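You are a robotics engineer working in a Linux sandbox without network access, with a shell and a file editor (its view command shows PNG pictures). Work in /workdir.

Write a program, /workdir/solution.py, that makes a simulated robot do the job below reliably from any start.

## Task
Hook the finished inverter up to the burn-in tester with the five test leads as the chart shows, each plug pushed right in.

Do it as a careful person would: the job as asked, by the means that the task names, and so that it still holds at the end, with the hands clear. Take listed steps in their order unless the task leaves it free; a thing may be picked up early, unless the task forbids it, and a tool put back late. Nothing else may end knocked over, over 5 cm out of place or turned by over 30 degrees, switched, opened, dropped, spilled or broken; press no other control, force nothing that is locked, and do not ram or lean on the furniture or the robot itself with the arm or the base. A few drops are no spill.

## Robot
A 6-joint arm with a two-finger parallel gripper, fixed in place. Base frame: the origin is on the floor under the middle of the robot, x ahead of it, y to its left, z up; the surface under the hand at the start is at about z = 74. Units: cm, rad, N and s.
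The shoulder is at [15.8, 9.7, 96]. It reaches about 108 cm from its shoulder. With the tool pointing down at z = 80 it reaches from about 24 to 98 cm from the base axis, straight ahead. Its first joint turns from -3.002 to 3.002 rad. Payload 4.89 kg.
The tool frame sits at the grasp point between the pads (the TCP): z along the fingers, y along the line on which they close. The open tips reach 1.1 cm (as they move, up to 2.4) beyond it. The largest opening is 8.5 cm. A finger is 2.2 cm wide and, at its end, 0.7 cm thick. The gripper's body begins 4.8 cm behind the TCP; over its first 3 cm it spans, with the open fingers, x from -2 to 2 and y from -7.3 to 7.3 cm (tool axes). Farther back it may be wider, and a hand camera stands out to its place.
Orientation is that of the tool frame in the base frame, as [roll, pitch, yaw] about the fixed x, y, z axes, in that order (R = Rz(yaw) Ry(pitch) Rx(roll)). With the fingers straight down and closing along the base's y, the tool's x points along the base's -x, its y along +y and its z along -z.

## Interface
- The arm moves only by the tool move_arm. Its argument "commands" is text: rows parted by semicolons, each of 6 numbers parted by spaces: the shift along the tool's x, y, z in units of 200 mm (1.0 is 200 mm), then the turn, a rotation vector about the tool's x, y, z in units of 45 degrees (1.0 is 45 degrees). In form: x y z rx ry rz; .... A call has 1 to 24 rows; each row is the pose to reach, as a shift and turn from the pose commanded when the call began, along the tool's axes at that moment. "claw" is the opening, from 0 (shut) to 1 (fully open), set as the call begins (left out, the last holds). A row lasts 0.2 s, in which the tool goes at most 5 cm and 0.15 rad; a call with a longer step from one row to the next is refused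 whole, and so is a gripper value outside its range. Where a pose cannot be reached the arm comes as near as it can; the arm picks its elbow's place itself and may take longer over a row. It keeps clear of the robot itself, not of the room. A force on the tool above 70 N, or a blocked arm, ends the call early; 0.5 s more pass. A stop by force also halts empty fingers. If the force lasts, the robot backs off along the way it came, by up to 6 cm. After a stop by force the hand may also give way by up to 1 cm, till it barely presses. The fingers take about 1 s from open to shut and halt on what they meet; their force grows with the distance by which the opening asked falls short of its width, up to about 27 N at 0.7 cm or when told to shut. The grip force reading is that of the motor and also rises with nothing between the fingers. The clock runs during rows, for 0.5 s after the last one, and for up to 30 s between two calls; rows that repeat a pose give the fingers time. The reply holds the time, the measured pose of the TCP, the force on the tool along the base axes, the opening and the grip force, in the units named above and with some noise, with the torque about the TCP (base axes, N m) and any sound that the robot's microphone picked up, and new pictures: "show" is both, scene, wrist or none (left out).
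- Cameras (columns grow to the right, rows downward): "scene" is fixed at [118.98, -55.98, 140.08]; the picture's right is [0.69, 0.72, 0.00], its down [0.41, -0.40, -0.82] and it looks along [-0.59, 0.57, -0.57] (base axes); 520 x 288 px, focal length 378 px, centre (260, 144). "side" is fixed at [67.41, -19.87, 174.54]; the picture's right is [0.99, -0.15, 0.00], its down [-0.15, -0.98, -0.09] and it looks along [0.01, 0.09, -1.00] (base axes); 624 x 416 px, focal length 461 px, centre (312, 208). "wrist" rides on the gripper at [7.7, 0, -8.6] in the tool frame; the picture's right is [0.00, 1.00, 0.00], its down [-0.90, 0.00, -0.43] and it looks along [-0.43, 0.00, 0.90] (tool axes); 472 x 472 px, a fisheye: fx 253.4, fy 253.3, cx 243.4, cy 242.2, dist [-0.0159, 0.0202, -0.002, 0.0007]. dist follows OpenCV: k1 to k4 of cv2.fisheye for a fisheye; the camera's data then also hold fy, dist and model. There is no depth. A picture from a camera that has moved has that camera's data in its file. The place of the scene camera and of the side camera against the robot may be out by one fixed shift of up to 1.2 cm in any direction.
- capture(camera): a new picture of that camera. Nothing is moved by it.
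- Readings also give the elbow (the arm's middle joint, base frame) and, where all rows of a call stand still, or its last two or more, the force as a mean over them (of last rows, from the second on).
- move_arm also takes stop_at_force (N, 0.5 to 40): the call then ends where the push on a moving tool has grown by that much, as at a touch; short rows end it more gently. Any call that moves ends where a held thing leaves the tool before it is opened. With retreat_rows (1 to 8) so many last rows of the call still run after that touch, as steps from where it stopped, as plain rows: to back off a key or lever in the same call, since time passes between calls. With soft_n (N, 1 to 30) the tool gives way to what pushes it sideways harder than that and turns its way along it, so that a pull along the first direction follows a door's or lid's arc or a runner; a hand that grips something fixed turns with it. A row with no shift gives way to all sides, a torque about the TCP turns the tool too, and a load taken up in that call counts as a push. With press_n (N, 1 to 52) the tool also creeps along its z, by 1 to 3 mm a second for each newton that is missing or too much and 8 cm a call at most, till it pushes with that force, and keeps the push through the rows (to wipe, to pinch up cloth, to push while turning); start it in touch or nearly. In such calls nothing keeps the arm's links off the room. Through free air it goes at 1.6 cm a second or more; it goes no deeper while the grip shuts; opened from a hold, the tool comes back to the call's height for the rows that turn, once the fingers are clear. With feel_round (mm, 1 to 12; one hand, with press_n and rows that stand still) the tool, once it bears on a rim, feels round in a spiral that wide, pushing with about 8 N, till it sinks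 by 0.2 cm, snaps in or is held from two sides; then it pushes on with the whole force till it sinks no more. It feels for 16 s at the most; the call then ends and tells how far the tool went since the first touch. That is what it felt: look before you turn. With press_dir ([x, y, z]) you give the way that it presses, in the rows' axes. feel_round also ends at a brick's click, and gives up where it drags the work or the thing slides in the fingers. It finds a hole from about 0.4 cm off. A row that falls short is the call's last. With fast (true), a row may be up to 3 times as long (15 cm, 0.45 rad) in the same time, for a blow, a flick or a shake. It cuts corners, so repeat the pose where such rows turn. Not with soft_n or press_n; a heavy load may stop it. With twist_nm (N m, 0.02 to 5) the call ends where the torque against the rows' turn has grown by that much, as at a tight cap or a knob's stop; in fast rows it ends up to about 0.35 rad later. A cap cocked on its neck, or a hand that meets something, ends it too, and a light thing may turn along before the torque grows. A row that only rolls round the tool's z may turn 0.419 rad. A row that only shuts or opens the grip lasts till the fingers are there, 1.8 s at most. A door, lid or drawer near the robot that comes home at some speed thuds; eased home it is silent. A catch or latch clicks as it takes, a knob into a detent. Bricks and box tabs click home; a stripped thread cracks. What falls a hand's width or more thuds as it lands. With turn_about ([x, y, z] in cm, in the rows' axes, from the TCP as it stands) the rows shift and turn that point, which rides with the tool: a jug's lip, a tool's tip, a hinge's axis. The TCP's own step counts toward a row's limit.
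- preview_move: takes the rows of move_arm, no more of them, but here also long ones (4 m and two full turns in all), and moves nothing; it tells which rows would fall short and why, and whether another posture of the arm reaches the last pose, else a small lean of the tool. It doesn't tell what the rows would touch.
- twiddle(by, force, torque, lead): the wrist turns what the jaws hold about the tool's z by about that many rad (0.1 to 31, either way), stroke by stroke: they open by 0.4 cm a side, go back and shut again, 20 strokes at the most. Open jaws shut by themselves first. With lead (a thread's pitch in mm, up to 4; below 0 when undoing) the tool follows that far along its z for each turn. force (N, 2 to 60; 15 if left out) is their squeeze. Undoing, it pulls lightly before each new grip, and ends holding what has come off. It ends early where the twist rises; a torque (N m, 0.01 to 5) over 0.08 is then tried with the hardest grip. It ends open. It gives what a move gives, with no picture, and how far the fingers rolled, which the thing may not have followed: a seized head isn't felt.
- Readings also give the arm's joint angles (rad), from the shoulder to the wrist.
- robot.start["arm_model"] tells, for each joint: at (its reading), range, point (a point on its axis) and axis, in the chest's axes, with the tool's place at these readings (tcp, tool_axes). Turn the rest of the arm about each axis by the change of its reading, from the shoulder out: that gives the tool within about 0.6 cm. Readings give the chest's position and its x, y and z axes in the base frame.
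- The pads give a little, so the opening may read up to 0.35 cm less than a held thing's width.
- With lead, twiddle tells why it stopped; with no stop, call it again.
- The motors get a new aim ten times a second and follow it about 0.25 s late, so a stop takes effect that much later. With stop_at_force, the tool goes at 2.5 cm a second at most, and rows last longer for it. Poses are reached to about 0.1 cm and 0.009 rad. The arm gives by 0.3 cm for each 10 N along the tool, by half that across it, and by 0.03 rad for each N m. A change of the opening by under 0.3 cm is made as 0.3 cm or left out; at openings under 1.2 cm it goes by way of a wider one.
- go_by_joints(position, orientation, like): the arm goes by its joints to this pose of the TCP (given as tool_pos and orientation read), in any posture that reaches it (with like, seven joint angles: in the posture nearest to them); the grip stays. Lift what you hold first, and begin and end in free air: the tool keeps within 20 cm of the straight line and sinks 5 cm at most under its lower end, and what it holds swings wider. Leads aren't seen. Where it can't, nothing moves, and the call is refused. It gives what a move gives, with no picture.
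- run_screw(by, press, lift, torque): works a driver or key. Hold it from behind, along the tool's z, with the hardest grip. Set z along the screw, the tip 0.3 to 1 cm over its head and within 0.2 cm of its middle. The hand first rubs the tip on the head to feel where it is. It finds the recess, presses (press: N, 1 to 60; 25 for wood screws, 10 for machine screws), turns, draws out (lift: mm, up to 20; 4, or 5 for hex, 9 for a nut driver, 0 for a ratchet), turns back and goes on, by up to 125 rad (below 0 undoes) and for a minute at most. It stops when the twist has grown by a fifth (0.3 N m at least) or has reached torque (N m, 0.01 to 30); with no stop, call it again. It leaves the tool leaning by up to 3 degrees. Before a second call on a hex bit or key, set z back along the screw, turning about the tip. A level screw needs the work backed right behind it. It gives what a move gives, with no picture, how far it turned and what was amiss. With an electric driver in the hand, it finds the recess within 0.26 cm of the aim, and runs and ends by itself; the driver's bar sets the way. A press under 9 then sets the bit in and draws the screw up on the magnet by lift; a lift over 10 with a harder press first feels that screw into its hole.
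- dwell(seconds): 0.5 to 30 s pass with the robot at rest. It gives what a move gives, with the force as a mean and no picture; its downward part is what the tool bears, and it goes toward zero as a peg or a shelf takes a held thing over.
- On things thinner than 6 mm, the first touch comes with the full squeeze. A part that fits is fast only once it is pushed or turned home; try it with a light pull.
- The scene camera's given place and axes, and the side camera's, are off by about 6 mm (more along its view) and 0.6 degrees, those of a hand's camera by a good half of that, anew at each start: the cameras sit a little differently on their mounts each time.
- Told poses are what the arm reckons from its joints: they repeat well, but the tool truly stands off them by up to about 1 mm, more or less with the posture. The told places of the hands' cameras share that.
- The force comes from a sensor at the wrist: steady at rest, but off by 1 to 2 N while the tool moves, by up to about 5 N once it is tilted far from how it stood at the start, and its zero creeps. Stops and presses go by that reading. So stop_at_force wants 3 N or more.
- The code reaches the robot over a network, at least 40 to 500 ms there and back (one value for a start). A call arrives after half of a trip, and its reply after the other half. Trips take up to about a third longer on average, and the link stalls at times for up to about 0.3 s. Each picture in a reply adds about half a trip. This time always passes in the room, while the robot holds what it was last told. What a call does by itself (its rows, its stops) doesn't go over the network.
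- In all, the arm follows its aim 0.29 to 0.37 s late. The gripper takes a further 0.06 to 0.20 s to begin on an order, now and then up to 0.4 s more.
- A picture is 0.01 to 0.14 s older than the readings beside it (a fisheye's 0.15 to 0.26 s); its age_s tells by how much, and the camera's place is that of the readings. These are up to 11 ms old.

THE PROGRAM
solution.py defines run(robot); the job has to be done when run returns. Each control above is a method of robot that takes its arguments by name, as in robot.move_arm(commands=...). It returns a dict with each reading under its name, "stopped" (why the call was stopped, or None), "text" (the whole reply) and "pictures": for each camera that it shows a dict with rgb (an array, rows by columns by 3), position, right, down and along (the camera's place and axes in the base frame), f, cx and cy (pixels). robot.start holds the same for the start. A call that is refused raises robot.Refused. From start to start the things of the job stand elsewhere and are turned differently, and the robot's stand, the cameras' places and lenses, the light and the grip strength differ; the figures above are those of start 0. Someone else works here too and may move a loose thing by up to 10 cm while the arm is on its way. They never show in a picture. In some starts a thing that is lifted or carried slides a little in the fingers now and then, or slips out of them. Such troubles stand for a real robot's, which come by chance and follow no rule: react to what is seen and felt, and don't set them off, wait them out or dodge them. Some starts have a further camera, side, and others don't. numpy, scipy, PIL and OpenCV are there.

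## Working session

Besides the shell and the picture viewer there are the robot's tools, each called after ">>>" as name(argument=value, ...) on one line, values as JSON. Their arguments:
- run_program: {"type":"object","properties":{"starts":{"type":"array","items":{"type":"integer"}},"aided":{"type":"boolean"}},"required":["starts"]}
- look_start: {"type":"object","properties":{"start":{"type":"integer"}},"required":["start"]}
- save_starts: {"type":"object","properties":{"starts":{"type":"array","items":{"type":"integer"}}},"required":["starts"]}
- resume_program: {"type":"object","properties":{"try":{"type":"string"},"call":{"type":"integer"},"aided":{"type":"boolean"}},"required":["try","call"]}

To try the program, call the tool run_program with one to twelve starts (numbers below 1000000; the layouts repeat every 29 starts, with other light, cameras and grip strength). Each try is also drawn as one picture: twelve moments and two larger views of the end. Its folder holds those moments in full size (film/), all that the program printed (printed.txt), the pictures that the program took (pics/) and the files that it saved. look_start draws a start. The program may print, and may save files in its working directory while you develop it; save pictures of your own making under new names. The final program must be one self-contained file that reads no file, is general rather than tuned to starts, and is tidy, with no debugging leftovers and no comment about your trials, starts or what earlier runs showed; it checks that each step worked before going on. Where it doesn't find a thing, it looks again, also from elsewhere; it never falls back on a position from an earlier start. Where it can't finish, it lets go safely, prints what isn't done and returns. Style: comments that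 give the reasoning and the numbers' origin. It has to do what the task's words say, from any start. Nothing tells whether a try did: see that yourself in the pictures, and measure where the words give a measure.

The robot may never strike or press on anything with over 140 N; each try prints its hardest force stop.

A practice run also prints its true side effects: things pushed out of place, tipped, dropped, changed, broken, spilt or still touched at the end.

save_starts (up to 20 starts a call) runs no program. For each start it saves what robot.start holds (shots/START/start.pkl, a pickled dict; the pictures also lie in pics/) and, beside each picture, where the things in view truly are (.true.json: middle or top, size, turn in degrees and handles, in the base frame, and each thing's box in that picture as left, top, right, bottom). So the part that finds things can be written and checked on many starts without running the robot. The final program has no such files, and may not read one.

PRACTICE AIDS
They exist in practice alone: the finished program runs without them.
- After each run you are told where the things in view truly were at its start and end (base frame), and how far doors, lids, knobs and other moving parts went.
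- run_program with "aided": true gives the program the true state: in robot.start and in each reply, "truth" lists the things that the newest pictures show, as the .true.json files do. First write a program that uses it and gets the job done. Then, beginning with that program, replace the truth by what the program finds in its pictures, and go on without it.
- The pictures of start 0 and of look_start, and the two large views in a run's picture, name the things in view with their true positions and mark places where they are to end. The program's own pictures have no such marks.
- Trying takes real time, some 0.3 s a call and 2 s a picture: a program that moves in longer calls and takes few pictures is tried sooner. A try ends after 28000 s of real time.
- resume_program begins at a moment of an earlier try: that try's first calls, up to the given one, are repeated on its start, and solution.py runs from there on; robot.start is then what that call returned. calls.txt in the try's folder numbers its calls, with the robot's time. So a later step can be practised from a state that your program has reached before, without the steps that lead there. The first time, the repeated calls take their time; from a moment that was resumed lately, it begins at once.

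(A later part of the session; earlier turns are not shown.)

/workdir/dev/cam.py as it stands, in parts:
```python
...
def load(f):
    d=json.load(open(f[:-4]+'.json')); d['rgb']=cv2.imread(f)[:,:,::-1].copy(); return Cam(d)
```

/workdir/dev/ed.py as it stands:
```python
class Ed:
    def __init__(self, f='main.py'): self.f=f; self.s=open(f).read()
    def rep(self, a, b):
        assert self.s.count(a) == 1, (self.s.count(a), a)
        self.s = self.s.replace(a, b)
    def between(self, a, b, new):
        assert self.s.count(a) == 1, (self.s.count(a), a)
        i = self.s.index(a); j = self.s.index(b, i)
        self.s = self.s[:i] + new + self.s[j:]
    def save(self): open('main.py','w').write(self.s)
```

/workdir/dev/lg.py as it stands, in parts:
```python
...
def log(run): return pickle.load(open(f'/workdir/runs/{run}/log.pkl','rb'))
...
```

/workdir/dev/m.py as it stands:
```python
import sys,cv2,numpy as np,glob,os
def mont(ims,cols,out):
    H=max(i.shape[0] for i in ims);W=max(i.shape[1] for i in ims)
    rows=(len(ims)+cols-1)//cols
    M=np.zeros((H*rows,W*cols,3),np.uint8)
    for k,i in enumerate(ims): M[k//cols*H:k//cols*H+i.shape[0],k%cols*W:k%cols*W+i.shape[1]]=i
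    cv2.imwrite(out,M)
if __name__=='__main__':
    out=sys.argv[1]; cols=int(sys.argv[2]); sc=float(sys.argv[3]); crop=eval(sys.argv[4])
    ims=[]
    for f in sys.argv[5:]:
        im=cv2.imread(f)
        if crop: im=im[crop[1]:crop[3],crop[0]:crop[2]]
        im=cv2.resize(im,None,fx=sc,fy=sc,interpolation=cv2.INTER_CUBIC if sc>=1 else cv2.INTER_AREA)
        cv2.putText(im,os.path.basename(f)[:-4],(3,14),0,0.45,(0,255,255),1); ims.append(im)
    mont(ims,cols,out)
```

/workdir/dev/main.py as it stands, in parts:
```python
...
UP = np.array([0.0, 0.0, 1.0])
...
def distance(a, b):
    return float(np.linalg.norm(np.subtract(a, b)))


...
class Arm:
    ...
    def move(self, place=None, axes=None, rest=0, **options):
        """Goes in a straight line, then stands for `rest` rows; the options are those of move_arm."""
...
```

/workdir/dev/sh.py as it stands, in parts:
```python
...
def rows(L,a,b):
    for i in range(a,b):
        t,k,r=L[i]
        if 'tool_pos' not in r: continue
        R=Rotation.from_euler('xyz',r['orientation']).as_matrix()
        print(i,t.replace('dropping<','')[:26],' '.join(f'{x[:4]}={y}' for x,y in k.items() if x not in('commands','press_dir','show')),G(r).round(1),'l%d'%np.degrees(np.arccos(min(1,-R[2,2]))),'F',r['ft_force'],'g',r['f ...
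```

```bash
cd /workdir/dev; sed -n 840,1260p main.py
```

```text
    def front_row(self, box):
        row = box.places[box.places @ self.back < np.min(box.places @ self.back) + 2]
        return row[np.argsort(row @ self.along)]

    def cable_heading(self, plug):
        """The way the cable should leave the socket: to the front, where it covers no other socket.

        It slants toward the lead's other end, and by more where it must pass a socket in front.
        """
        slant = 55 if (plug.socket - self.front_row(plug.box)[0]) @ self.back > 4 else 22
        return self.bench_heading(-90 + math.copysign(slant, (self.partner(plug).socket - plug.socket) @ self.along))

    def grip_axes(self, pose):
        """Tool axes with a finger on either side of an upright plug's cable."""
        yaw = heading(pose.cable * math.copysign(1, pose.cable @ self.along))
        # Pointing straight down the arm reaches 98 cm at most, so farther out the hand leans outward.
        return hand_axes(np.clip(yaw, *heading(self.along) + np.array([-45, 45])),
                         20 if np.hypot(*pose.top[:2]) > 80 else 0)

    def sight_in_rack(self, plug):
        """The plug's pose after a last look from close by."""
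        axes, top = self.grip_axes(plug.rack), plug.rack.top
        self.arm.rise_to(self.carry_z)
        view = self.look([*(top - 2 * axes[:, 0])[:2], self.carry_z], axes, claw=CLAW)
        if not spot_plugs([view], grid(top, 1.5, 1.5, 0.25), plug.colour, self.hues, 0.25):
            raise Setback("it is not in its rack")
        seen = fit_plug([view], top)
        # If it has not moved, two sightings are better than one.
        return plug.rack._replace(top=(seen + top) / 2 if distance(seen, top) < 0.5 else seen)

    def draw_out(self, plug, pose):
        """Grips an upright plug and lifts it out of its hole."""
        axes, top = self.grip_axes(pose), pose.top
        self.arm.travel([*top[:2], max(top[2] + 3, self.panel_z + 3)], axes, claw=CLAW)
        self.arm.lower_to(top - GRIP_DEPTH * UP)
        if self.arm.place[2] > top[2] + 0.2:    # a finger on the cable's sleeve still leaves enough to grip
            raise Setback("the fingers met something on their way down to it")
        self.arm.shut_on(pose._replace(axis=-UP, score=1.0))     # its hole holds it upright
        if not self.arm.holds_plug():
            raise Setback(f"the fingers shut to {self.arm.gap} cm, not on the plug")
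        # Once the pin is out it rises toward the other end, which keeps the lead slack, and away
        # from the bench's edge, as far as 9 cm short of the sockets.
        self.arm.travel(self.arm.aim[0] + (PLUG_PIN + 0.6) * UP)
        ahead = top + 5 * plug.rack.cable + max((self.centre - top) @ self.back - 9, 0) * self.back
        self.arm.travel([*ahead[:2], self.carry_z])

    def upright_grip(self, plug):
        """How to hold the gripped plug upright, with its cable as near to its heading as the arm allows.

        The hand faces away from the robot. If it has to lean back, it comes from the front or from
        the far side, since any other way would bring the arm's wrist down onto the boxes.
        """
        held, obstacles = self.arm.held, self.obstacles()
        tip = held.tip * [1, 0, 1]      # the pads centre the plug

        def cost(axes):     # in degrees that the cable is off
            place = plug.socket - 1.4 * UP - axes @ tip
            return (abs(wrap(heading(axes @ held.cable) - self.cable_heading(plug)))
                    + 50 * overreach(place, axes) + 10 * crowding(obstacles, place, axes))

        yaws = range(-70, 71, 5) if held.lean > -10 else range(-115, 1, 5)
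        axes = min((hand_axes(self.bench_heading(yaw), held.lean) for yaw in yaws), key=cost)
        return Grip(axes, axes @ tip)

    def hover(self, plug, grip):
        """Brings the pin over its socket, wherever the box stands by now."""
        for _ in range(4):
            expected = plug.socket
            view = self.look(np.r_[expected[:2], self.clear_z] - grip.tip, grip.axes)
            if not self.arm.holds_plug():
                raise Setback("it slipped out of the fingers")
            if self.arm.held.lean <= -10:       # the fingers hide the rings; the search has just seen them
                return
            seen = plug.box.follow(view)
            if (plug.index in seen or len(seen) >= 3) and distance(plug.socket, expected) < 1.0:
                return
            if len(seen) < 3:       # from higher up the whole box shows
                plug.box.follow(self.look(self.arm.aim[0] + 6 * UP))
        raise Setback("its socket was not found")

    def push_in(self, plug, forces):
        """Feels the pin into the socket, presses with rising forces until it snaps home, and lets go."""
        if not (self.arm.holds_plug() and self.can_go_in(self.arm.held)):
            raise Setback("it is held awkwardly and is first laid on its box")
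        grip = self.upright_grip(plug)
        for spiral in (4, 8):
            self.hover(plug, grip)
            mouth = plug.socket - grip.tip      # the grip point when the pin is level with the panel
            self.arm.snapped = False
            self.arm.move(mouth - 0.8 * UP, stop_at_force=5)
            if self.arm.place[2] > mouth[2] + 0.8:
                raise Setback("it has slid in the fingers")
            self.arm.press_down(LIGHT_PUSH, 9, feel_round=spiral)
            depth = mouth[2] - self.arm.place[2]
            if depth > PLUG_PIN + 0.6 or not self.arm.holds_plug():
                raise Setback("it gave way in the fingers")
            if self.arm.stopped and (depth > 1.0 or self.rock_in(plug, grip)):
                self.arm.press_home(forces)
                plug.home = self.arm.snapped
                self.arm.move(claw=CLAW)
                self.arm.rise_to(self.carry_z)
                return
            self.arm.rise_to(self.carry_z)
        raise Setback("the pin did not find the hole")

    def rock_in(self, plug, grip):
        """Tilts the hand about the pin until a plug that has turned between the pads sinks on; true if it did.

        A pin enters 0.5 cm at any slant, but under a light push it sinks to 1.3 cm only within 4 degrees.
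        """
        pin = plug.socket - 0.5 * UP
        lever = self.arm.axes.T @ (pin - self.arm.place)
        likely = heading((grip.axes.T @ grip.tip)[::-2]) - heading(lever[::-2])      # had it turned about the grip point
        for tilt in likely + np.array([0, -7, 7, -14, 14]):
            if self.arm.snapped or self.arm.held.lean - tilt < -MOST_LEAN - 7:
                continue
            axes = grip.axes @ turn([0, 1, 0], tilt)
            caught = pin - axes @ lever
            self.arm.travel(self.arm.place + 2.5 * UP, rest=2)
            self.arm.travel(caught + 2.0 * UP, axes, rest=1)
            self.arm.move(caught - 1.0 * UP, stop_at_force=5)
            touch = self.arm.place[2]
            self.arm.press_down(LIGHT_PUSH, 7)
            if self.arm.place[2] < max(touch, caught[2]) - 0.45:
                return True
        return self.arm.snapped

    def press_on_top(self, plug, aside=np.zeros(3)):
        """Pushes a plug that stands proud right in with the shut fingertips, where it cannot slide.

        A slanting one would jam, so its top, `aside` of the socket, is first drawn upright.
        """
        axes = within_reach(plug.socket, hand_axes(self.bench_heading(0)))
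        seated = plug.socket + PLUG_BODY * UP - FINGERTIP * axes[:, 2]
        self.arm.snapped = False
        self.arm.travel([*(seated + aside)[:2], self.carry_z], axes, claw=0, rest=4)
        self.arm.move(seated + aside - 0.6 * UP, stop_at_force=4)
        if self.arm.stopped:
            if aside.any():
                self.arm.press_down(8, 3)
                self.arm.press_down(8, 3, shift=-aside)
            self.arm.press_home([20, 30, 40, 48])       # the firmest push fit takes 45 N
            plug.home = self.arm.snapped or abs(self.arm.place[2] - seated[2]) < 0.4
        self.arm.rise_to(self.carry_z)
        if not plug.home:
            plug.misses += 1
            raise Setback("it does not sit in its socket")

    # ------------------------------------------------------------ a stray plug

    def views_round(self, place, offsets, span):
        """Views of places on the panels' level, at offsets from `place` along the row and toward the chart."""
        self.arm.rise_to(self.carry_z, claw=CLAW)
        return [self.look_at(np.r_[place[:2], self.panel_z] + u * self.along + v * self.back,
                             self.bench_heading(-75), span) for u, v in offsets]

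    def scan(self, shift=0):
        """Six views that show each part of the bench at least twice."""
        offsets = np.array([(-17, -13), (-17, 0), (0, 0), (0, -13), (18, -13), (18, 0)])
        views = self.views_round(self.centre, offsets + shift, 26)
        for box in self.boxes:
            box.follow(min(views, key=lambda view: distance(view.pose()[0], box.places.mean(0))))
        return views

    def close_up(self, plug, place):
        """Views from four sides, slanting enough to show how the plug tilts."""
        return Sighting(self.views_round(place, [(-10, -2), (0, -7), (9, -2), (0, 6)], 18), plug.colour, self.hues)

    def standing_tops(self, colours=COLOURS):
        """The tops of the plugs that are in, and of those that still wait in their racks."""
        return [plug.socket + PLUG_BODY * UP if plug.home else plug.rack.top
                for colour in colours for plug in self.leads.get(colour, ()) if plug.home or not plug.tries]

    def search(self, plug):
        """The pose of a plug that is not where it should be."""
        def possible(pose):     # not another plug, not a dot on the chart, not sunk in a box as a ring seems to be
            on_ring = any(distance(pose.middle[:2], place[:2]) < 2.2 for box in self.boxes for place in box.places)
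            return (all(distance(pose.middle[:2], top[:2]) > 1.2 for top in lookalikes)
                    and (pose.middle - self.centre) @ self.back < 9.5
                    and not (on_ring and pose.middle[2] < self.panel_z + 0.3))

        lookalikes = self.standing_tops(COLOURS if plug.colour == "black" else [plug.colour])
        sighting = Sighting(self.scan(plug.tries % 3 - 1), plug.colour, self.hues)
        block = np.array([grid(self.centre - 11 * self.back + z * UP, 38, 21, 0.4, self.frame)
                          for z in np.arange(-BOX_HEIGHT - 0.8, PLUG_BODY, 0.4)])
        guesses = [guess for guess in map(sighting.fit, sighting.thick_spots(block)[:30]) if possible(guess)]
        best = None
        for _ in range(4):      # from close by a guess looks up to twice as clear as from afar
            guess = max(guesses, key=lambda pose: pose.score, default=None)
            if guess is None or 2 * guess.score < (best.score if best else SURE / 4):
                break
            guesses = [other_guess for other_guess in guesses if distance(other_guess.middle, guess.middle) > 2.5]
            pose = self.close_up(plug, guess.middle).fit(guess.middle)
            if possible(pose) and pose.score > (best.score if best else SURE / 2):
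                best = pose
        if best is None:
            raise Setback("it was not found")
        # The dip is seen to some 8 degrees. A plug comes to rest flat, or at 15 on its rim and the tip of its pin.
        dip = -math.degrees(math.asin(best.axis[2]))
        if -13 < dip < 24:
            axis = unit(compass(heading(best.axis)) - (dip > 8) * math.tan(math.radians(15)) * UP)
            return best._replace(top=best.middle - PLUG_BODY / 2 * axis, axis=axis)
        return best

    def obstacles(self):
        """Points on the chart and on the tops of the boxes, of the racks and of the plugs that stand in them."""
        def slab(places, *margins):
            local = np.array(places) @ self.frame.T
            low, high = local.min(0), local.max(0)
            return grid((low + high) / 2 @ self.frame, *(high - low)[:2] / 2 + margins, 0.3, self.frame)

        parts = [grid(self.centre + CHART_AT @ self.frame, 25, 20, 1.0, self.chart_axes)]
        # Both boxes are 14 cm deep, with their front rows 4 cm from the edge.
        parts += [slab(self.front_row(box) + 3 * self.back, 3.2, 7.0) for box in self.boxes]
        parts += [slab([plug.rack.top - PLUG_BODY * UP for plug in side], 1.75) for side in zip(*self.leads.values())]
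        parts += [slab([top], PLUG_R) for top in self.standing_tops()]
        return np.concatenate([part.reshape(-1, 3) for part in parts])

    def ways_to_grip(self, pose):
        """The ways to take a stray plug: by its body, its pin and its cable, the best first.

        Best is one with room for the hand, then one where both fingers reach equally far down,
        then one from which the plug can be held upright.
        """
        sleeve = pose.top + SLEEVE_AT * pose.axis
        # A finger that so much as grazes the sleeve skews the plug or hooks it, so the sleeve gets a margin.
        points = np.r_[self.obstacles(), np.linspace(pose.top, pose.tip, 12),
                       sleeve + np.linspace(1.0, 2.4, 6)[:, None] * pose.cable + 0.8 * UP - 0.3 * pose.axis]
        # An upright plug mostly leans on the front of a box, so there the fingers close along the row.
        toward_pin = heading(pose.axis + 0.25 * pose.axis[2] * self.back)

        def way(spot, yaw, lean, on_body):
            axes = within_reach(spot, hand_axes(allowed_yaw(spot, yaw), lean))
            # The fingertips' lowest corner goes down to the plug's bed, or the pads would barely reach its axis.
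            place = spot - FINGERTIP * axes[:, 2] + (FINGER_HALF * abs(axes[2, 0]) - PLUG_R) * UP
            fit = on_body and self.can_go_in(pose.seen_from(place, axes))
            return Way((crowding(points, place, axes), abs(axes[2, 1]) > 0.2, not fit,
                        abs(wrist_roll(spot, yaw)) > 100), place, axes)

        spots = [(pose.top + depth * pose.axis, toward_pin, depth < SLEEVE_AT) for depth in (1.3, 0.9, 4.4)]
        spots += [(sleeve + out * pose.cable, heading(pose.cable), False) for out in (2.1, 3.2)]
        spots += [(pose.middle, self.bench_heading(yaw), False) for yaw in (0, 90)]     # square to the boxes
        return sorted((min((way(spot, yaw + about, lean, on_body) for lean in (0, 13, 26, -20) for about in (0, 180)),
                           key=itemgetter(0)) for spot, yaw, on_body in spots), key=itemgetter(0))

    @staticmethod
    def can_go_in(held):
        """Whether the plug's pose in the hand is known and lets the hand, camera and all, clear the panel."""
        return held.score >= SURE and -MOST_LEAN <= held.lean <= 25

    def pick_up(self, plug, pose):
        """Lifts a stray plug; each way that fails is followed by the next best."""
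        ways = self.ways_to_grip(pose)
        for _ in ways:
            _, place, axes = ways[plug.misses % len(ways)]
            above = [*place[:2], self.carry_z]
            plug.misses += 1
            self.arm.travel(above, axes, claw=CLAW)
            self.arm.lower_to(place - 0.3 * UP)
            got_down = self.arm.place[2] < place[2] + 0.7
            if got_down:
                self.arm.shut_on(pose)
            self.arm.travel(above)
            if self.arm.holds_something():
                plug.misses = 0
                return
            if got_down:        # the fingers may have moved it, so it takes a new look
                break
        raise Setback("the fingers could not get hold of it")

    def free_spot(self, plug):
        """A place on the bare strip behind the front rows: between two sockets, near the plug's own."""
        spots = [(a + b) / 2 + 4.7 * self.back for row in map(self.front_row, self.boxes) for a, b in zip(row, row[1:])
                 if min(distance((a + b) / 2, end) for end in row[[0, -1]]) > 2.4]      # else it may roll off
        partner = self.partner(plug)
        anchor = partner.socket if partner.home else partner.rack.top
        # It takes 4.5 cm for a plug and a finger, or to tell the plug from a ring of its colour.
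        shunned = self.standing_tops() + [place for box in self.boxes for place, colour in zip(box.places, box.colours)
                                          if colour == plug.colour]
        return min(spots, key=lambda spot: (distance(spot, anchor) > distance(plug.rack.top, partner.rack.top),
                                            any(distance(spot[:2], place[:2]) < 4.5 for place in shunned),
                                            3 * distance(spot, plug.socket) + distance(spot, partner.socket)))

    def lay_aside(self, plug):
        """Carries the plug over a free spot and turns it so that it will lie well for the next grip.

        It may turn by 25 degrees as it settles. One that is held upright is tilted to the side where it is to fall.
        """
        held, spot = self.arm.held, self.free_spot(plug)
        wanted = self.cable_heading(plug) + 20 * (plug.tries % 3 - 1)       # a little different each time

        def lying(axes, turned=0):
            axis = compass(heading(axes @ held.axis) + turned)
            cable = np.cross(UP, axis)
            return Pose(spot + PLUG_R * UP - PLUG_BODY / 2 * axis, axis,
                        cable * math.copysign(1, cable @ axes @ held.cable), 1.0)

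        def cost(axes):     # in degrees that the cable is off
            awkward = sum(any(self.ways_to_grip(lying(axes, turned))[0].drawbacks[:3]) for turned in (-25, 0, 25))
            return abs(wrap(heading(lying(axes).cable) - wanted)) + 70 * awkward

        yaws = [yaw for yaw in range(-180, 180, 20) if abs(wrist_roll(spot, yaw)) < 150]
        axes = min((within_reach(spot, hand_axes(yaw, tilt, yaw + 90))
                    for yaw in yaws for tilt in ((-25, 25) if abs(held.lean) < 35 else (0,))), key=cost)
        self.arm.rise_to(self.carry_z)
        self.arm.travel([*(lying(axes).tip - axes @ held.tip)[:2], self.carry_z], axes)

    def let_go(self):
        """Opens the hand safely: what it holds is first set down."""
        if self.arm.holds_something():
            self.arm.move([*self.arm.place[:2], self.panel_z - BOX_HEIGHT], stop_at_force=4)
        self.arm.move(claw=CLAW)
        self.arm.move([*self.arm.place[:2], max(self.arm.place[2], self.carry_z)])

    # ------------------------------------------------------------ all of it

    def connect(self, plug):
        """One try at getting a plug home, from wherever it is."""
        pose = self.sight_in_rack(plug) if plug.tries == 1 else self.search(plug)
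        upright = pose.axis[2] < -0.92
        aside = (pose.middle - plug.socket) * [1, 1, 0]
        if upright and np.linalg.norm(aside) < 1.0 and plug.misses < 3:
            self.press_on_top(plug, 1.6 * aside)        # the top is 1.6 times as high over the panel as the middle
        elif upright and distance(pose.top, plug.rack.top) < 1.5 and plug.tries % 3:
            self.draw_out(plug, pose)
            self.push_in(plug, [30, 40])
        else:
            self.pick_up(plug, pose)
            self.push_in(plug, [])      # held from the side, it would turn under a firm push
        if not plug.home:
            self.press_on_top(plug)

    def connect_lead(self, ends):
        """While one end goes in the other is still racked, so the order with more slack is taken.

        The ends take turns after three tries: putting one in also draws a stray one to a new place.
        """
        order = min(ends, ends[::-1], key=lambda pair: distance(pair[0].socket, pair[1].rack.top))
        for plug in order * 3:
            for _ in range(3):
                if plug.home or plug.tries >= MOST_TRIES:
                    break
                plug.tries += 1
                try:
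                    self.connect(plug)
                except (Setback, self.robot.Refused) as setback:
                    print(f"The {plug.name}: {setback}.")
                    if self.arm.holds_something():
                        with contextlib.suppress(Setback):      # else it is set down where the hand is
                            self.lay_aside(plug)
                    self.let_go()

    def check(self):
        """Looks whether the plugs that went in still stand in their sockets; true if all ten do."""
        views = self.scan()
        for colour, ends in self.leads.items():
            for plug in ends:
                plug.home = plug.home and Sighting(views, colour, self.hues).stands_in(plug.socket)
        return all(plug.home for ends in self.leads.values() for plug in ends)

    def work(self):
        for shift in ([0, 0, 0], [2, -2, 2], [-2, 1, -2], [0, -3, 0]):
            try:
                self.survey(np.array(shift))
            except Setback as setback:
                print(f"Survey: {setback}.")
            if len(self.leads) == len(COLOURS):
                break
        for _ in range(3 if self.leads else 0):
            # The lead nearest the boxes goes first, so that none is drawn across a racked one.
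            for ends in sorted(self.leads.values(), key=lambda pair: -pair[0].rack.top @ self.back):
                self.connect_lead(ends)
            if self.check():
                break

    def report(self):
        undone = [f"{colour} lead" for colour in COLOURS if colour not in self.leads]
        undone += [plug.name for ends in self.leads.values() for plug in ends if not plug.home]
        print("Not done: " + ", ".join(undone) + "." if undone else "All five leads are plugged in.")


def run(robot):
    job = HookUp(robot)
    try:
        job.work()
    except (Setback, robot.Refused) as setback:
        print(f"Stopped: {setback}.")
        job.let_go()
    job.report()
```

```bash
cd /workdir/dev; ls ../runs | tail -30; cat t15.py; cat spy.py; cat force.py; cat sh.py; cat lg.py; grep -n "limit" ../runs/019_start303/printed.txt | head
```

```text
018_start228
019_start300
019_start301
019_start302
019_start303
019_start304
019_start305
019_start306
019_start307
019_start308
019_start309
019_start310
019_start311
020_start303
021_start308
022_start308
023_start303
024_start303
025_start303
026_start303
027_start308
028_start308
029_start300
030_start300
031_start215
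031_start220
031_start227
031_start228
031_start312
031_start313
from sh import *
import glob,os
for p in sorted(glob.glob('/workdir/runs/01[78]*/log.pkl')):
    run=os.path.basename(os.path.dirname(p)); L=log(run)
    for i,(t,k,r) in enumerate(L):
        s=r.get('stopped') or ''
        if s and not any(w in s for w in('changed by as much','it sank','left the tool')): print(run,s[:90]); rows(L,i-1,i+1)

_run = run
def run(robot):
    import pickle, inspect
    log = [('start', {}, robot.start)]
    class Spy:
        start = robot.start
        Refused = robot.Refused
        def __getattr__(self, name):
            def call(**kw):
                reply = getattr(robot, name)(**kw)
                fr = inspect.stack()[1:8]
                plug = next((f.frame.f_locals['plug'] for f in fr if 'plug' in f.frame.f_locals), None)
                tag = '<'.join(f.function for f in fr if f.function not in ('move', 'travel', 'run', 'work', '_run', '<module>'))
                log.append(((plug.colour + ' ' + plug.box.name[0].upper() + ' ' if plug else '') + tag, kw, reply))
                return reply
            return call
    try:
        _run(Spy())
    finally:
        pickle.dump(log, open('log.pkl', 'wb'))

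_plain = run
class _Done(BaseException): pass
def run(robot):
    seed = int(abs(robot.start['pictures']['scene']['position'][0]) * 1000)
    rng = np.random.default_rng(seed)
    saved = draw, travel, search, connect = HookUp.draw_out, Arm.travel, HookUp.search, HookUp.connect
    plan = {(c, ['inverter', 'tester'][rng.integers(2)]): rng.uniform(0, 1) ** 1.5 * 2 for c in rng.choice(COLOURS, NDROPS, replace=False)}
    state = dict(phase=None, extra=0)
    dropped = []; seen = []; note = Arm.note
    def noting(self, reply):
        T = reply.get('truth') or []
        seen.extend(T['things'] if isinstance(T, dict) else T); note(self, reply)
    Arm.note = noting
    slides = set(list(plan)[:NSLIDES]); shut = Arm.shut_on
    def shutting(self, pose):
        if not state.pop('slide', False): return shut(self, pose)
        p0, R0 = self.place, self.axes
        a, d = rng.uniform(5, 18) * rng.choice([-1, 1]), rng.uniform(0.1, 1.2)
        if np.hypot(*p0[:2]) > 90: a = -abs(a) * np.sign((R0 @ turn([0, 1, 0], 1))[2, 2] - R0[2, 2]) * -1
        travel(self, p0 + d * UP, R0 @ turn([0, 1, 0], a)); self.move(claw=0)
        self.held = pose.seen_from(p0, R0); print('FORCED SLIDE %.1f cm %d deg' % (d, a))
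    Arm.shut_on = shutting
    def draw_out(self, plug, pose):
        state.update(phase=plan.pop((plug.colour, plug.box.name), None), count=0)
        if state['phase'] is not None:
            dropped.append(plug)
            if (plug.colour, plug.box.name) in slides: state.update(phase=None, slide=True)
        return draw(self, plug, pose)
    def dropping(self, place=None, axes=None, **kw):
        if state['phase'] is not None and self.holds_plug():
            state['count'] += 1
            f = state['phase'] - (state['count'] - 2)
            if f < 1:
                state['phase'] = None; p0, R0 = self.aim
                R = R0 if axes is None else R0 @ Rotation.from_rotvec(f * Rotation.from_matrix(R0.T @ axes).as_rotvec()).as_matrix()
                travel(self, p0 + f * (np.array(place) - p0), R)
                self.move(claw=0.22, rest=2); self.move(claw=0)
                raise Setback('FORCED DROP')
        travel(self, place, axes, **kw)
    def searching(self, plug):
        seen.clear(); p = search(self, plug)
        print(' found', (p.middle - self.centre + [71, 5.2, 79.2]).round(1), 'tilt %d pin %d sc %.2f' % (np.degrees(np.arccos(-p.axis[2])), heading(p.axis), p.score), end=' ')
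        c = p.top + 2.5 * p.axis
        t = min((t for t in seen if t['name'] == plug.colour + ' plug'), key=lambda t: distance(t['centre'], c), default=None)
        print('err %s z %.1f tilt %s' % ((c - t['centre']).round(2), t['centre'][2], t.get('tilt')) if t else '')
        return p
    def connecting(self, plug):
        state['extra'] += plug.tries > 1
        if state['extra'] > EXTRA: print('GAVE UP'); raise _Done
        connect(self, plug)
        if plug.tries > 1: print(' HOME', plug.tries)
        if not plan and all(p.home for p in dropped): print('ALL RECOVERED'); raise _Done
    HookUp.draw_out, Arm.travel, HookUp.search, HookUp.connect = draw_out, dropping, searching, connecting
    try: _plain(robot)
    except _Done: pass
    finally: HookUp.draw_out, Arm.travel, HookUp.search, HookUp.connect = saved; Arm.shut_on = shut; Arm.note = note
NDROPS, NSLIDES, EXTRA = 3, 2, 9
from lg import *
def rows(L,a,b):
    for i in range(a,b):
        t,k,r=L[i]
        if 'tool_pos' not in r: continue
        R=Rotation.from_euler('xyz',r['orientation']).as_matrix()
        print(i,t.replace('dropping<','')[:26],' '.join(f'{x[:4]}={y}' for x,y in k.items() if x not in('commands','press_dir','show')),G(r).round(1),'l%d'%np.degrees(np.arccos(min(1,-R[2,2]))),'F',r['ft_force'],'g',r['finger_gap'],r['gripper_force'],r.get('heard',''),(r['stopped'] or '')[15:40])
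import pickle,numpy as np,cv2,sys
from m import mont
from scipy.spatial.transform import Rotation
np.set_printoptions(precision=2,suppress=True,linewidth=220)
def log(run): return pickle.load(open(f'/workdir/runs/{run}/log.pkl','rb'))
def G(r): return np.array(r['tool_pos'])+Rotation.from_euler('xyz',r['orientation']).as_matrix()[:,2]
def bgr(r,cam='wrist'): return r['pictures'][cam]['rgb'][:,:,::-1].copy()
def show(L,a=0,b=None,pref=''):
    for i,(t,k,r) in list(enumerate(L))[a:b]:
        if 'tool_pos' in r and t.startswith(pref):
            print(i,t[:44],{x:y for x,y in k.items() if x not in('commands','press_dir')},'t%.0f'%r['time'],G(r),'F',r['ft_force'],'gap',r['finger_gap'],r['gripper_force'],r.get('heard',''),r.get('the tool went since the first touch',''),(r['stopped'] or '')[:50])
if __name__=='__main__':
    show(log(sys.argv[1]),int(sys.argv[2]),int(sys.argv[3]))
```

```bash
cd /workdir/dev; python -c "
from sh import *
L=log('019_start303')
for i,(t,k,r) in enumerate(L):
    s=r.get('stopped') or ''
    if 'limit' in s: print(i,s); print(r['text']); rows(L,i-6,i+6)
import collections
c=collections.Counter()
import glob,os
for p in sorted(glob.glob('/workdir/runs/0[13]*/log.pkl'))[-30:]:
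    for t,k,r in pickle.load(open(p,'rb')):
        c[(r.get('stopped') or '')[:70]]+=1
print(c)
"
```

```text
163 stopped in row 1: the force on the tool passed its limit at 1140 N (the readings are from after the stop); the commanded pose is now the measured one
time: 331.8
tool_pos: [58.45, 10.78, 88.29]
orientation: [3.046, 0.063, -3.136]
ft_force: [-0.5, 0.1, 0.2]
ft_torque: [0.01, -0.06, 0.01]
finger_gap: 0.84
gripper_force: 0.4
joint angles: [-0.098, 0.239, 0.0, 2.039, 2.332, 1.47, -0.105]
elbow: [16.11, -0.31, 137.29]
joints allow a turn about the tool's z of: [3.142, -2.793]
chest position: [-0.02, -0.02, 96.01]
chest axes: [[1.0, -0.0001, 0.0001], [0.0001, 1.0, 0.0001], [-0.0001, -0.0001, 1.0]]
stops so far: 1, the hardest at 1140 N
stopped in row 1: the force on the tool passed its limit at 1140 N (the readings are from after the stop); the commanded pose is now the measured one
157 black I rise_to<views_roun claw=0.35 [92.7  1.7 87.4] l25 F [-0.4, 0.4, 0.5] g 3.0 0.0  
158 black I look<look_at<views  [ 81.4 -17.4  88. ] l17 F [-0.1, 0.2, 0.7] g 3.0 0.1  
159 black I look<look_at<views  [ 90.3 -22.1  88.1] l25 F [-0.7, 0.5, 0.5] g 3.0 0.0  
160 black I look<look_at<views  [ 99.3 -17.3  87.9] l25 F [-0.8, 0.0, 0.1] g 3.0 0.0  
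161 black I look<look_at<views  [90.3 -9.6 87.7] l24 F [-0.5, 0.5, 0.6] g 3.0 0.1  
162 black I press_on_top<conne claw=0 [57.1  7.5 87.3] l0 F [-0.5, 0.0, 0.5] g 0.0 21.3  
163 black I press_on_top<conne stop=4 [58.5 10.9 87.3] l6 F [-0.5, 0.1, 0.2] g 0.84 0.4  1: the force on the tool 
164 black I press_down<press_o pres=8 [58.5 10.8 86.3] l6 F [-0.4, 0.6, 0.9] g 0.84 0.0  
165 black I press_down<press_o pres=8 [58.4 11.8 85.3] l6 F [-0.5, 0.0, 0.6] g 0.84 0.0  
166 black I press_down<press_h pres=20 [58.5 11.8 81.4] l6 F [-0.3, 0.5, 0.8] g 0.84 0.2  
167 black I press_down<press_h pres=30 [58.7 11.8 81.1] l6 F [-0.7, 5.9, 31.6] g 0.68 0.0  
168 black I press_down<press_h pres=40 [58.7 11.9 81.1] l6 F [-0.2, 6.4, 38.5] g 0.68 0.1  
Counter({'': 6922, 'stopped in row 2: the force on the tool changed by as much as was aske': 366, 'stopped in row 10: it sank and bears again, or is held from two sides;': 266, 'stopped in row 1: the force on the tool changed by as much as was aske': 83, 'stopped in row 3: the force on the tool changed by as much as was aske': 65, 'stopped in row 10: the held thing left the tool; the commanded pose is': 9, 'stopped in row 2: the held thing left the tool; the commanded pose is ': 5, 'stopped in row 3: the held thing left the tool; the commanded pose is ': 2, 'stopped in row 5: the force on the tool passed its limit at 78 N (the ': 1, 'stopped in row 6: the force on the tool passed its limit at 88 N (the ': 1, 'stopped in row 5: the force on the tool passed its limit at 96 N (the ': 1, 'stopped in row 5: the force on the tool passed its limit at 79 N (the ': 1, 'stopped in row 7: the force on the tool passed its limit at 71 N (the ': 1, 'stopped in row 7: the force on the tool passed its limit at 79 N (the ': 1, 'stopped in row 1: the force on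 the tool passed its limit at 1140 N (th': 1, 'stopped in row 10: the force on the tool passed its limit at 70 N (the': 1})
```

```bash
cd /workdir/dev; cp main.py main_v6.py; python - <<'E'
from ed import Ed
e=Ed()
e.rep('''        self.arm.move(seated + aside - 0.6 * UP, stop_at_force=4)
        if self.arm.stopped:
''','''        self.arm.move(seated + aside - 0.6 * UP, stop_at_force=4)
        if self.arm.stopped and distance(self.arm.place[:2], (seated + aside)[:2]) < 1.0:     # and not thrown aside
''')
e.save()
E
cat main.py spy.py > ../solution.py; python -c "import ast;ast.parse(open('../solution.py').read())"
```

```text
(no output)
```

>>> run_program(starts=[303,308,312,101,211,213,214,215,220])

```text
start 303: the program ran to its end; ended at 304 s after 157 calls; force stops 0; side effects: none; picture: runs/032_start303/film.png
truly, at the start (base frame, cm): red test lead middle [74.0, -9.7, 75.1]; red plug middle [53.5, -9.8, 76.9], turned 0.0 degrees; red plug middle [94.5, -9.8, 76.9], turned 180.0 degrees; black test lead middle [74.0, -6.9, 75.0]; black plug middle [50.9, -7.1, 76.9], turned 0.0 degrees; black plug middle [97.1, -7.1, 76.9], turned 180.0 degrees; brown test lead middle [74.0, -4.3, 75.1]; brown plug middle [53.5, -4.4, 76.9], turned 0.0 degrees; brown plug middle [94.5, -4.4, 76.9], turned 180.0 degrees; blue test lead middle [74.0, -1.5, 75.0]; blue plug middle [50.9, -1.7, 76.9], turned 0.0 degrees; blue plug middle [97.1, -1.7, 76.9], turned -180.0 degrees; green test lead middle [74.0, 1.1, 75.1]; green plug middle [53.5, 1.0, 76.9], turned 0.0 degrees; green plug middle [94.5, 1.0, 76.9], turned 180.0 degrees; finished inverter middle [60.5, 11.6, 76.6], turned 0.0 degrees
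truly, at the end (base frame, cm): red test lead middle [65.8, 3.9, 77.5]; red plug middle [52.9, 8.6, 79.9], turned -72.0 degrees; red plug middle [79.5, 14.8, 79.9], turned -145.0 degrees; black test lead middle [72.5, 2.6, 77.6]; black plug middle [57.1, 8.6, 80.0], turned -57.0 degrees; black plug middle [84.8, 14.8, 79.9], turned -147.0 degrees; brown test lead middle [75.6, 0.9, 76.9]; brown plug middle [61.3, 8.6, 79.9], turned -69.0 degrees; brown plug middle [90.2, 8.6, 79.9], turned -114.0 degrees; blue test lead middle [71.3, -0.9, 76.7]; blue plug middle [65.5, 8.6, 79.9], turned -74.0 degrees; blue plug middle [84.8, 8.6, 79.9], turned -107.0 degrees; green test lead middle [74.4, -0.1, 76.4]; green plug middle [69.7, 8.6, 79.9], turned -73.0 degrees; green plug middle [79.5, 8.6, 79.9], turned -107.0 degrees; burn-in tester middle [87.5, 11.6, 76.6], turned 0.0 degrees
All five leads are plugged in.

start 308: the program ran to its end; ended at 388 s after 193 calls; force stops 1, the hardest at 71 N; side effects: none; picture: runs/032_start308/film.png
truly, at the start (base frame, cm): red test lead middle [74.0, -4.7, 75.1]; red plug middle [53.5, -4.8, 76.9], turned 0.0 degrees; red plug middle [94.5, -4.8, 76.9], turned 180.0 degrees; black test lead middle [74.0, -1.9, 75.0]; black plug middle [50.9, -2.1, 76.9], turned 0.0 degrees; black plug middle [97.1, -2.1, 76.9], turned 180.0 degrees; brown test lead middle [74.0, 0.7, 75.1]; brown plug middle [53.5, 0.6, 76.9], turned 0.0 degrees; brown plug middle [94.5, 0.6, 76.9], turned 180.0 degrees; blue test lead middle [74.0, 3.5, 75.0]; blue plug middle [50.9, 3.3, 76.9], turned 0.0 degrees; blue plug middle [97.1, 3.3, 76.9], turned -180.0 degrees; green test lead middle [74.0, 6.1, 75.1];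 green plug middle [53.5, 6.0, 76.9], turned 0.0 degrees; green plug middle [94.5, 6.0, 76.9], turned 180.0 degrees; door lever middle [13.9, 47.2, 102.1], turned to -0.0 degrees (shut 0.0, open 40.0)
truly, at the end (base frame, cm): red test lead middle [66.9, 9.5, 79.2]; red plug middle [52.9, 13.6, 80.0], turned -61.0 degrees; red plug middle [79.5, 19.8, 79.9], turned -168.0 degrees; black test lead middle [72.5, 7.5, 77.6]; black plug middle [57.1, 13.6, 79.9], turned -55.0 degrees; black plug middle [84.8, 19.8, 79.9], turned -143.0 degrees; brown test lead middle [75.8, 5.9, 76.9]; brown plug middle [61.3, 13.6, 79.9], turned -68.0 degrees; brown plug middle [90.2, 13.6, 79.9], turned -110.0 degrees; blue test lead middle [71.4, 3.9, 76.7]; blue plug middle [65.5, 13.6, 79.9], turned -72.0 degrees; blue plug middle [84.8, 13.6, 79.9], turned -110.0 degrees; green test lead middle [74.2, 5.0, 76.4]; green plug middle [69.7, 13.5, 79.9], turned -74.0 degrees; green plug middle [79.5, 13.6, 79.9], turned -106.0 degrees; burn-in tester middle [87.5, 16.6, 76.6], turned 0.0 degrees
truly, parts that move: door lever turns from 0 (shut) to 40 (open) degrees: -0 at the start, -0 to -0 on the way, -0 at the end
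The red lead's plug for the tester: it does not sit in its socket.
All five leads are plugged in.

start 312: the program ran to its end; ended at 317 s after 160 calls; force stops 0; side effects: none; picture: runs/032_start312/film.png
truly, at the start (base frame, cm): red test lead middle [74.0, 0.3, 75.1]; red plug middle [53.5, 0.2, 76.9], turned 0.0 degrees; red plug middle [94.5, 0.2, 76.9], turned 180.0 degrees; black test lead middle [74.0, 3.1, 75.0]; black plug middle [50.9, 2.9, 76.9], turned 0.0 degrees; black plug middle [97.1, 2.9, 76.9], turned 180.0 degrees; brown test lead middle [74.0, 5.7, 75.1]; brown plug middle [53.5, 5.6, 76.9], turned 0.0 degrees; brown plug middle [94.5, 5.6, 76.9], turned 180.0 degrees; blue test lead middle [74.0, 8.5, 75.0]; blue plug middle [50.9, 8.3, 76.9], turned 0.0 degrees; blue plug middle [97.1, 8.3, 76.9], turned -180.0 degrees; green test lead middle [74.0, 11.1, 75.1]; green plug middle [53.5, 11.0, 76.9], turned 0.0 degrees; green plug middle [94.5, 11.0, 76.9], turned 180.0 degrees; finished inverter middle [60.5, 21.6, 76.6], turned 0.0 degrees
truly, at the end (base frame, cm): red test lead middle [65.8, 13.9, 77.5]; red plug middle [52.9, 18.6, 79.9], turned -71.0 degrees; red plug middle [79.5, 24.8, 79.9], turned -144.0 degrees; black test lead middle [73.0, 12.8, 77.6]; black plug middle [57.1, 18.6, 79.9], turned -57.0 degrees; black plug middle [84.8, 24.8, 79.9], turned -142.0 degrees; brown test lead middle [75.7, 10.8, 77.1]; brown plug middle [61.3, 18.6, 79.9], turned -68.0 degrees; brown plug middle [90.2, 18.6, 79.9], turned -107.0 degrees; blue test lead middle [72.1, 8.5, 76.6]; blue plug middle [65.5, 18.6, 79.9], turned -73.0 degrees; blue plug middle [84.8, 18.6, 79.9], turned -108.0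 degrees; green test lead middle [74.3, 9.8, 76.4]; green plug middle [69.7, 18.6, 79.9], turned -73.0 degrees; green plug middle [79.5, 18.6, 79.9], turned -107.0 degrees; burn-in tester middle [87.5, 21.6, 76.6], turned 0.0 degrees
All five leads are plugged in.

start 101: the program ran to its end; ended at 346 s after 158 calls; force stops 0; side effects: none; picture: runs/032_start101/film.png
truly, at the start (base frame, cm): red test lead middle [69.0, -9.7, 75.1]; red plug middle [48.5, -9.8, 76.9], turned 0.0 degrees; red plug middle [89.5, -9.8, 76.9], turned 180.0 degrees; black test lead middle [69.0, -6.9, 75.0]; black plug middle [45.9, -7.1, 76.9], turned 0.0 degrees; black plug middle [92.1, -7.1, 76.9], turned 180.0 degrees; brown test lead middle [69.0, -4.3, 75.1]; brown plug middle [48.5, -4.4, 76.9], turned 0.0 degrees; brown plug middle [89.5, -4.4, 76.9], turned 180.0 degrees; blue test lead middle [69.0, -1.5, 75.0]; blue plug middle [45.9, -1.7, 76.9], turned 0.0 degrees; blue plug middle [92.1, -1.7, 76.9], turned -180.0 degrees; green test lead middle [69.0, 1.1, 75.1]; green plug middle [48.5, 1.0, 76.9], turned 0.0 degrees; green plug middle [89.5, 1.0, 76.9], turned 180.0 degrees
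truly, at the end (base frame, cm): red test lead middle [60.8, 3.9, 77.5]; red plug middle [47.9, 8.6, 79.9], turned -71.0 degrees; red plug middle [74.5, 14.8, 79.9], turned -145.0 degrees; black test lead middle [67.6, 2.5, 77.6]; black plug middle [52.1, 8.6, 79.9], turned -57.0 degrees; black plug middle [79.8, 14.8, 79.9], turned -142.0 degrees; brown test lead middle [70.8, 1.0, 76.9]; brown plug middle [56.3, 8.6, 79.9], turned -69.0 degrees; brown plug middle [85.2, 8.6, 79.9], turned -107.0 degrees; blue test lead middle [66.4, -1.0, 76.7]; blue plug middle [60.5, 8.6, 79.9], turned -72.0 degrees; blue plug middle [79.8, 8.6, 79.9], turned -107.0 degrees; green test lead middle [69.3, 0.1, 76.4]; green plug middle [64.7, 8.6, 79.9], turned -73.0 degrees; green plug middle [74.5, 8.6, 79.9], turned -108.0 degrees; burn-in tester middle [82.5, 11.6, 76.6], turned 0.0 degrees
All five leads are plugged in.

start 211: the program ran to its end; ended at 398 s after 190 calls; force stops 0; side effects: none; picture: runs/032_start211/film.png
truly, at the start (base frame, cm): red test lead middle [74.0, 0.3, 75.1]; red plug middle [53.5, 0.2, 76.9], turned 0.0 degrees; red plug middle [94.5, 0.2, 76.9], turned 180.0 degrees; black test lead middle [74.0, 3.1, 75.0]; black plug middle [50.9, 2.9, 76.9], turned 0.0 degrees; black plug middle [97.1, 2.9, 76.9], turned 180.0 degrees; brown test lead middle [74.0, 5.7, 75.1]; brown plug middle [53.5, 5.6, 76.9], turned 0.0 degrees; brown plug middle [94.5, 5.6, 76.9], turned 180.0 degrees; blue test lead middle [74.0, 8.5, 75.0]; blue plug middle [50.9, 8.3, 76.9], turned 0.0 degrees; blue plug middle [97.1, 8.3, 76.9], turned -180.0 degrees; green test lead middle [74.0, 11.1, 75.1]; green plug middle [53.5, 11.0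, 76.9], turned 0.0 degrees; green plug middle [94.5, 11.0, 76.9], turned 180.0 degrees
truly, at the end (base frame, cm): red test lead middle [65.9, 13.9, 77.6]; red plug middle [52.9, 18.6, 79.9], turned -71.0 degrees; red plug middle [79.5, 24.8, 79.9], turned -145.0 degrees; black test lead middle [72.5, 12.7, 77.6]; black plug middle [57.1, 18.6, 79.9], turned -59.0 degrees; black plug middle [84.8, 24.8, 79.9], turned -149.0 degrees; brown test lead middle [74.1, 11.3, 77.4]; brown plug middle [61.3, 18.6, 79.9], turned -70.0 degrees; brown plug middle [90.2, 18.6, 80.0], turned -155.0 degrees; blue test lead middle [72.0, 8.4, 76.8]; blue plug middle [65.5, 18.6, 79.9], turned -76.0 degrees; blue plug middle [84.8, 18.6, 79.9], turned -105.0 degrees; green test lead middle [74.3, 9.8, 76.4]; green plug middle [69.7, 18.6, 79.9], turned -75.0 degrees; green plug middle [79.5, 18.6, 79.9], turned -107.0 degrees; burn-in tester middle [87.5, 21.6, 76.6], turned 0.0 degrees
The brown lead's plug for the tester: the pin did not find the hole.
All five leads are plugged in.

start 213: the program ran to its end; ended at 370 s after 156 calls; force stops 0; side effects: none; picture: runs/032_start213/film.png
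truly, at the start (base frame, cm): red test lead middle [74.0, -4.7, 75.1]; red plug middle [53.5, -4.8, 76.9], turned 0.0 degrees; red plug middle [94.5, -4.8, 76.9], turned 180.0 degrees; black test lead middle [74.0, -2.0, 75.0]; black plug middle [50.9, -2.1, 76.9], turned 0.0 degrees; black plug middle [97.1, -2.1, 76.9], turned 180.0 degrees; brown test lead middle [74.0, 0.7, 75.1]; brown plug middle [53.5, 0.6, 76.9], turned 0.0 degrees; brown plug middle [94.5, 0.6, 76.9], turned 180.0 degrees; blue test lead middle [74.0, 3.4, 75.0]; blue plug middle [50.9, 3.3, 76.9], turned 0.0 degrees; blue plug middle [97.1, 3.3, 76.9], turned 180.0 degrees; green test lead middle [74.0, 6.1, 75.1]; green plug middle [53.5, 6.0, 76.9], turned 0.0 degrees; green plug middle [94.5, 6.0, 76.9], turned 180.0 degrees
truly, at the end (base frame, cm): red test lead middle [65.9, 8.8, 77.5]; red plug middle [52.9, 13.6, 79.9], turned -71.0 degrees; red plug middle [79.5, 19.8, 79.9], turned -145.0 degrees; black test lead middle [73.2, 7.8, 77.6]; black plug middle [57.1, 13.6, 79.9], turned -48.0 degrees; black plug middle [84.8, 19.8, 79.9], turned -145.0 degrees; brown test lead middle [75.6, 5.8, 77.0]; brown plug middle [61.3, 13.6, 79.9], turned -68.0 degrees; brown plug middle [90.2, 13.6, 79.9], turned -112.0 degrees; blue test lead middle [72.1, 3.5, 76.6]; blue plug middle [65.5, 13.6, 79.9], turned -72.0 degrees; blue plug middle [84.8, 13.6, 79.9], turned -109.0 degrees; green test lead middle [74.4, 4.9, 76.4]; green plug middle [69.7, 13.6, 79.9], turned -74.0 degrees; green plug middle [79.5, 13.6, 79.9], turned -107.0 degrees; burn-in tester middle [87.5, 16.6, 76.6], turned 0.0 degrees
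All five leads are plugged in.

start 214: the program ran to its end; ended at 432 s after 205 calls; force stops 0; side effects: none; picture: runs/032_start214/film.png
truly, at the start (base frame, cm): red test lead middle [74.0, -14.7, 75.1]; red plug middle [53.5, -14.8, 76.9], turned 0.0 degrees; red plug middle [94.5, -14.8, 76.9], turned 180.0 degrees; black test lead middle [74.0, -11.9, 75.0]; black plug middle [50.9, -12.1, 76.9], turned 0.0 degrees; black plug middle [97.1, -12.1, 76.9], turned 180.0 degrees; brown test lead middle [74.0, -9.3, 75.1]; brown plug middle [53.5, -9.4, 76.9], turned 0.0 degrees; brown plug middle [94.5, -9.4, 76.9], turned 180.0 degrees; blue test lead middle [74.0, -6.5, 75.0]; blue plug middle [50.9, -6.7, 76.9], turned 0.0 degrees; blue plug middle [97.1, -6.7, 76.9], turned -180.0 degrees; green test lead middle [74.0, -3.9, 75.1]; green plug middle [53.5, -4.0, 76.9], turned 0.0 degrees; green plug middle [94.5, -4.0, 76.9], turned 180.0 degrees; hook-up chart middle [74.0, 24.1, 87.3], turned 0.0 degrees
truly, at the end (base frame, cm): red test lead middle [65.9, -1.3, 77.4]; red plug middle [52.9, 3.6, 79.9], turned -70.0 degrees; red plug middle [79.5, 9.8, 79.9], turned -137.0 degrees; black test lead middle [72.8, -2.4, 77.6]; black plug middle [57.1, 3.6, 79.9], turned -55.0 degrees; black plug middle [84.8, 9.8, 79.9], turned -142.0 degrees; brown test lead middle [75.8, -3.8, 76.8]; brown plug middle [61.3, 3.6, 79.9], turned -69.0 degrees; brown plug middle [90.2, 3.6, 79.9], turned -116.0 degrees; blue test lead middle [71.8, -6.3, 76.7]; blue plug middle [65.5, 3.6, 79.9], turned -74.0 degrees; blue plug middle [84.8, 3.6, 79.9], turned -107.0 degrees; green test lead middle [74.3, -4.9, 76.3]; green plug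 middle [69.7, 3.6, 79.9], turned -74.0 degrees; green plug middle [79.5, 3.6, 79.9], turned -107.0 degrees; burn-in tester middle [87.5, 6.6, 76.6], turned 0.0 degrees
The red lead's plug for the tester: the arm was stopped on its way: stopped in row 4: the held thing left the tool; the commanded pose is now the measured one.
The red lead's plug for the tester: it is held awkwardly and is first laid on its box.
All five leads are plugged in.

start 215: the program ran to its end; ended at 319 s after 162 calls; force stops 0; side effects: none; picture: runs/032_start215/film.png
truly, at the start (base frame, cm): red test lead middle [74.0, -19.7, 75.1]; red plug middle [53.5, -19.8, 76.9], turned 0.0 degrees; red plug middle [94.5, -19.8, 76.9], turned 180.0 degrees; black test lead middle [74.0, -16.9, 75.0]; black plug middle [50.9, -17.1, 76.9], turned 0.0 degrees; black plug middle [97.1, -17.1, 76.9], turned 180.0 degrees; brown test lead middle [74.0, -14.3, 75.1]; brown plug middle [53.5, -14.4, 76.9], turned 0.0 degrees; brown plug middle [94.5, -14.4, 76.9], turned 180.0 degrees; blue test lead middle [74.0, -11.5, 75.0]; blue plug middle [50.9, -11.7, 76.9], turned 0.0 degrees; blue plug middle [97.1, -11.7, 76.9], turned -180.0 degrees; green test lead middle [74.0, -8.9, 75.1]; green plug middle [53.5, -9.0, 76.9], turned 0.0 degrees; green plug middle [94.5, -9.0, 76.9], turned 180.0 degrees; finished inverter middle [60.5, 1.6, 76.6], turned 0.0 degrees
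truly, at the end (base frame, cm): red test lead middle [65.9, -6.1, 77.4]; red plug middle [52.9, -1.4, 79.9], turned -69.0 degrees; red plug middle [79.5, 4.8, 79.9], turned -145.0 degrees; black test lead middle [72.1, -7.6, 77.6]; black plug middle [57.1, -1.4, 79.9], turned -66.0 degrees; black plug middle [84.8, 4.8, 79.9], turned -142.0 degrees; brown test lead middle [75.7, -9.0, 76.9]; brown plug middle [61.3, -1.4, 79.9], turned -69.0 degrees; brown plug middle [90.2, -1.4, 79.9], turned -111.0 degrees; blue test lead middle [71.3, -10.8, 76.7]; blue plug middle [65.5, -1.4, 79.9], turned -72.0 degrees; blue plug middle [84.8, -1.4, 79.9], turned -106.0 degrees; green test lead middle [74.4, -10.0, 76.4]; green plug middle [69.7, -1.4, 79.9], turned -73.0 degrees; green plug middle [79.5, -1.4, 79.9], turned -107.0 degrees; burn-in tester middle [87.5, 1.6, 76.6], turned 0.0 degrees
All five leads are plugged in.

start 220: the program ran to its end; ended at 336 s after 167 calls; force stops 0; side effects: none; picture: runs/032_start220/film.png
truly, at the start (base frame, cm): red test lead middle [79.0, -14.7, 75.1]; red plug middle [58.5, -14.8, 76.9], turned 0.0 degrees; red plug middle [99.5, -14.8, 76.9], turned 180.0 degrees; black test lead middle [79.0, -11.9, 75.0]; black plug middle [55.9, -12.1, 76.9], turned 0.0 degrees; black plug middle [102.1, -12.1, 76.9], turned 180.0 degrees; brown test lead middle [79.0, -9.3, 75.1]; brown plug middle [58.5, -9.4, 76.9], turned 0.0 degrees; brown plug middle [99.5, -9.4, 76.9], turned 180.0 degrees; blue test lead middle [79.0, -6.5, 75.0]; blue plug middle [55.9, -6.7, 76.9], turned 0.0 degrees; blue plug middle [102.1, -6.7, 76.9], turned -180.0 degrees; green test lead middle [79.0, -3.9, 75.1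]; green plug middle [58.5, -4.0, 76.9], turned 0.0 degrees; green plug middle [99.5, -4.0, 76.9], turned 180.0 degrees
truly, at the end (base frame, cm): red test lead middle [70.9, -1.1, 77.4]; red plug middle [57.9, 3.6, 79.9], turned -69.0 degrees; red plug middle [84.5, 9.8, 79.9], turned -145.0 degrees; black test lead middle [77.7, -2.4, 77.6]; black plug middle [62.1, 3.6, 79.9], turned -57.0 degrees; black plug middle [89.8, 9.8, 79.9], turned -142.0 degrees; brown test lead middle [80.9, -4.0, 76.9]; brown plug middle [66.3, 3.6, 79.9], turned -68.0 degrees; brown plug middle [95.2, 3.6, 79.9], turned -107.0 degrees; blue test lead middle [76.8, -6.4, 76.8]; blue plug middle [70.5, 3.6, 79.9], turned -73.0 degrees; blue plug middle [89.8, 3.6, 79.9], turned -108.0 degrees; green test lead middle [79.3, -5.0, 76.4]; green plug middle [74.7, 3.6, 79.9], turned -74.0 degrees; green plug middle [84.5, 3.6, 79.9], turned -106.0 degrees; burn-in tester middle [92.5, 6.6, 76.6], turned 0.0 degrees
All five leads are plugged in.
```

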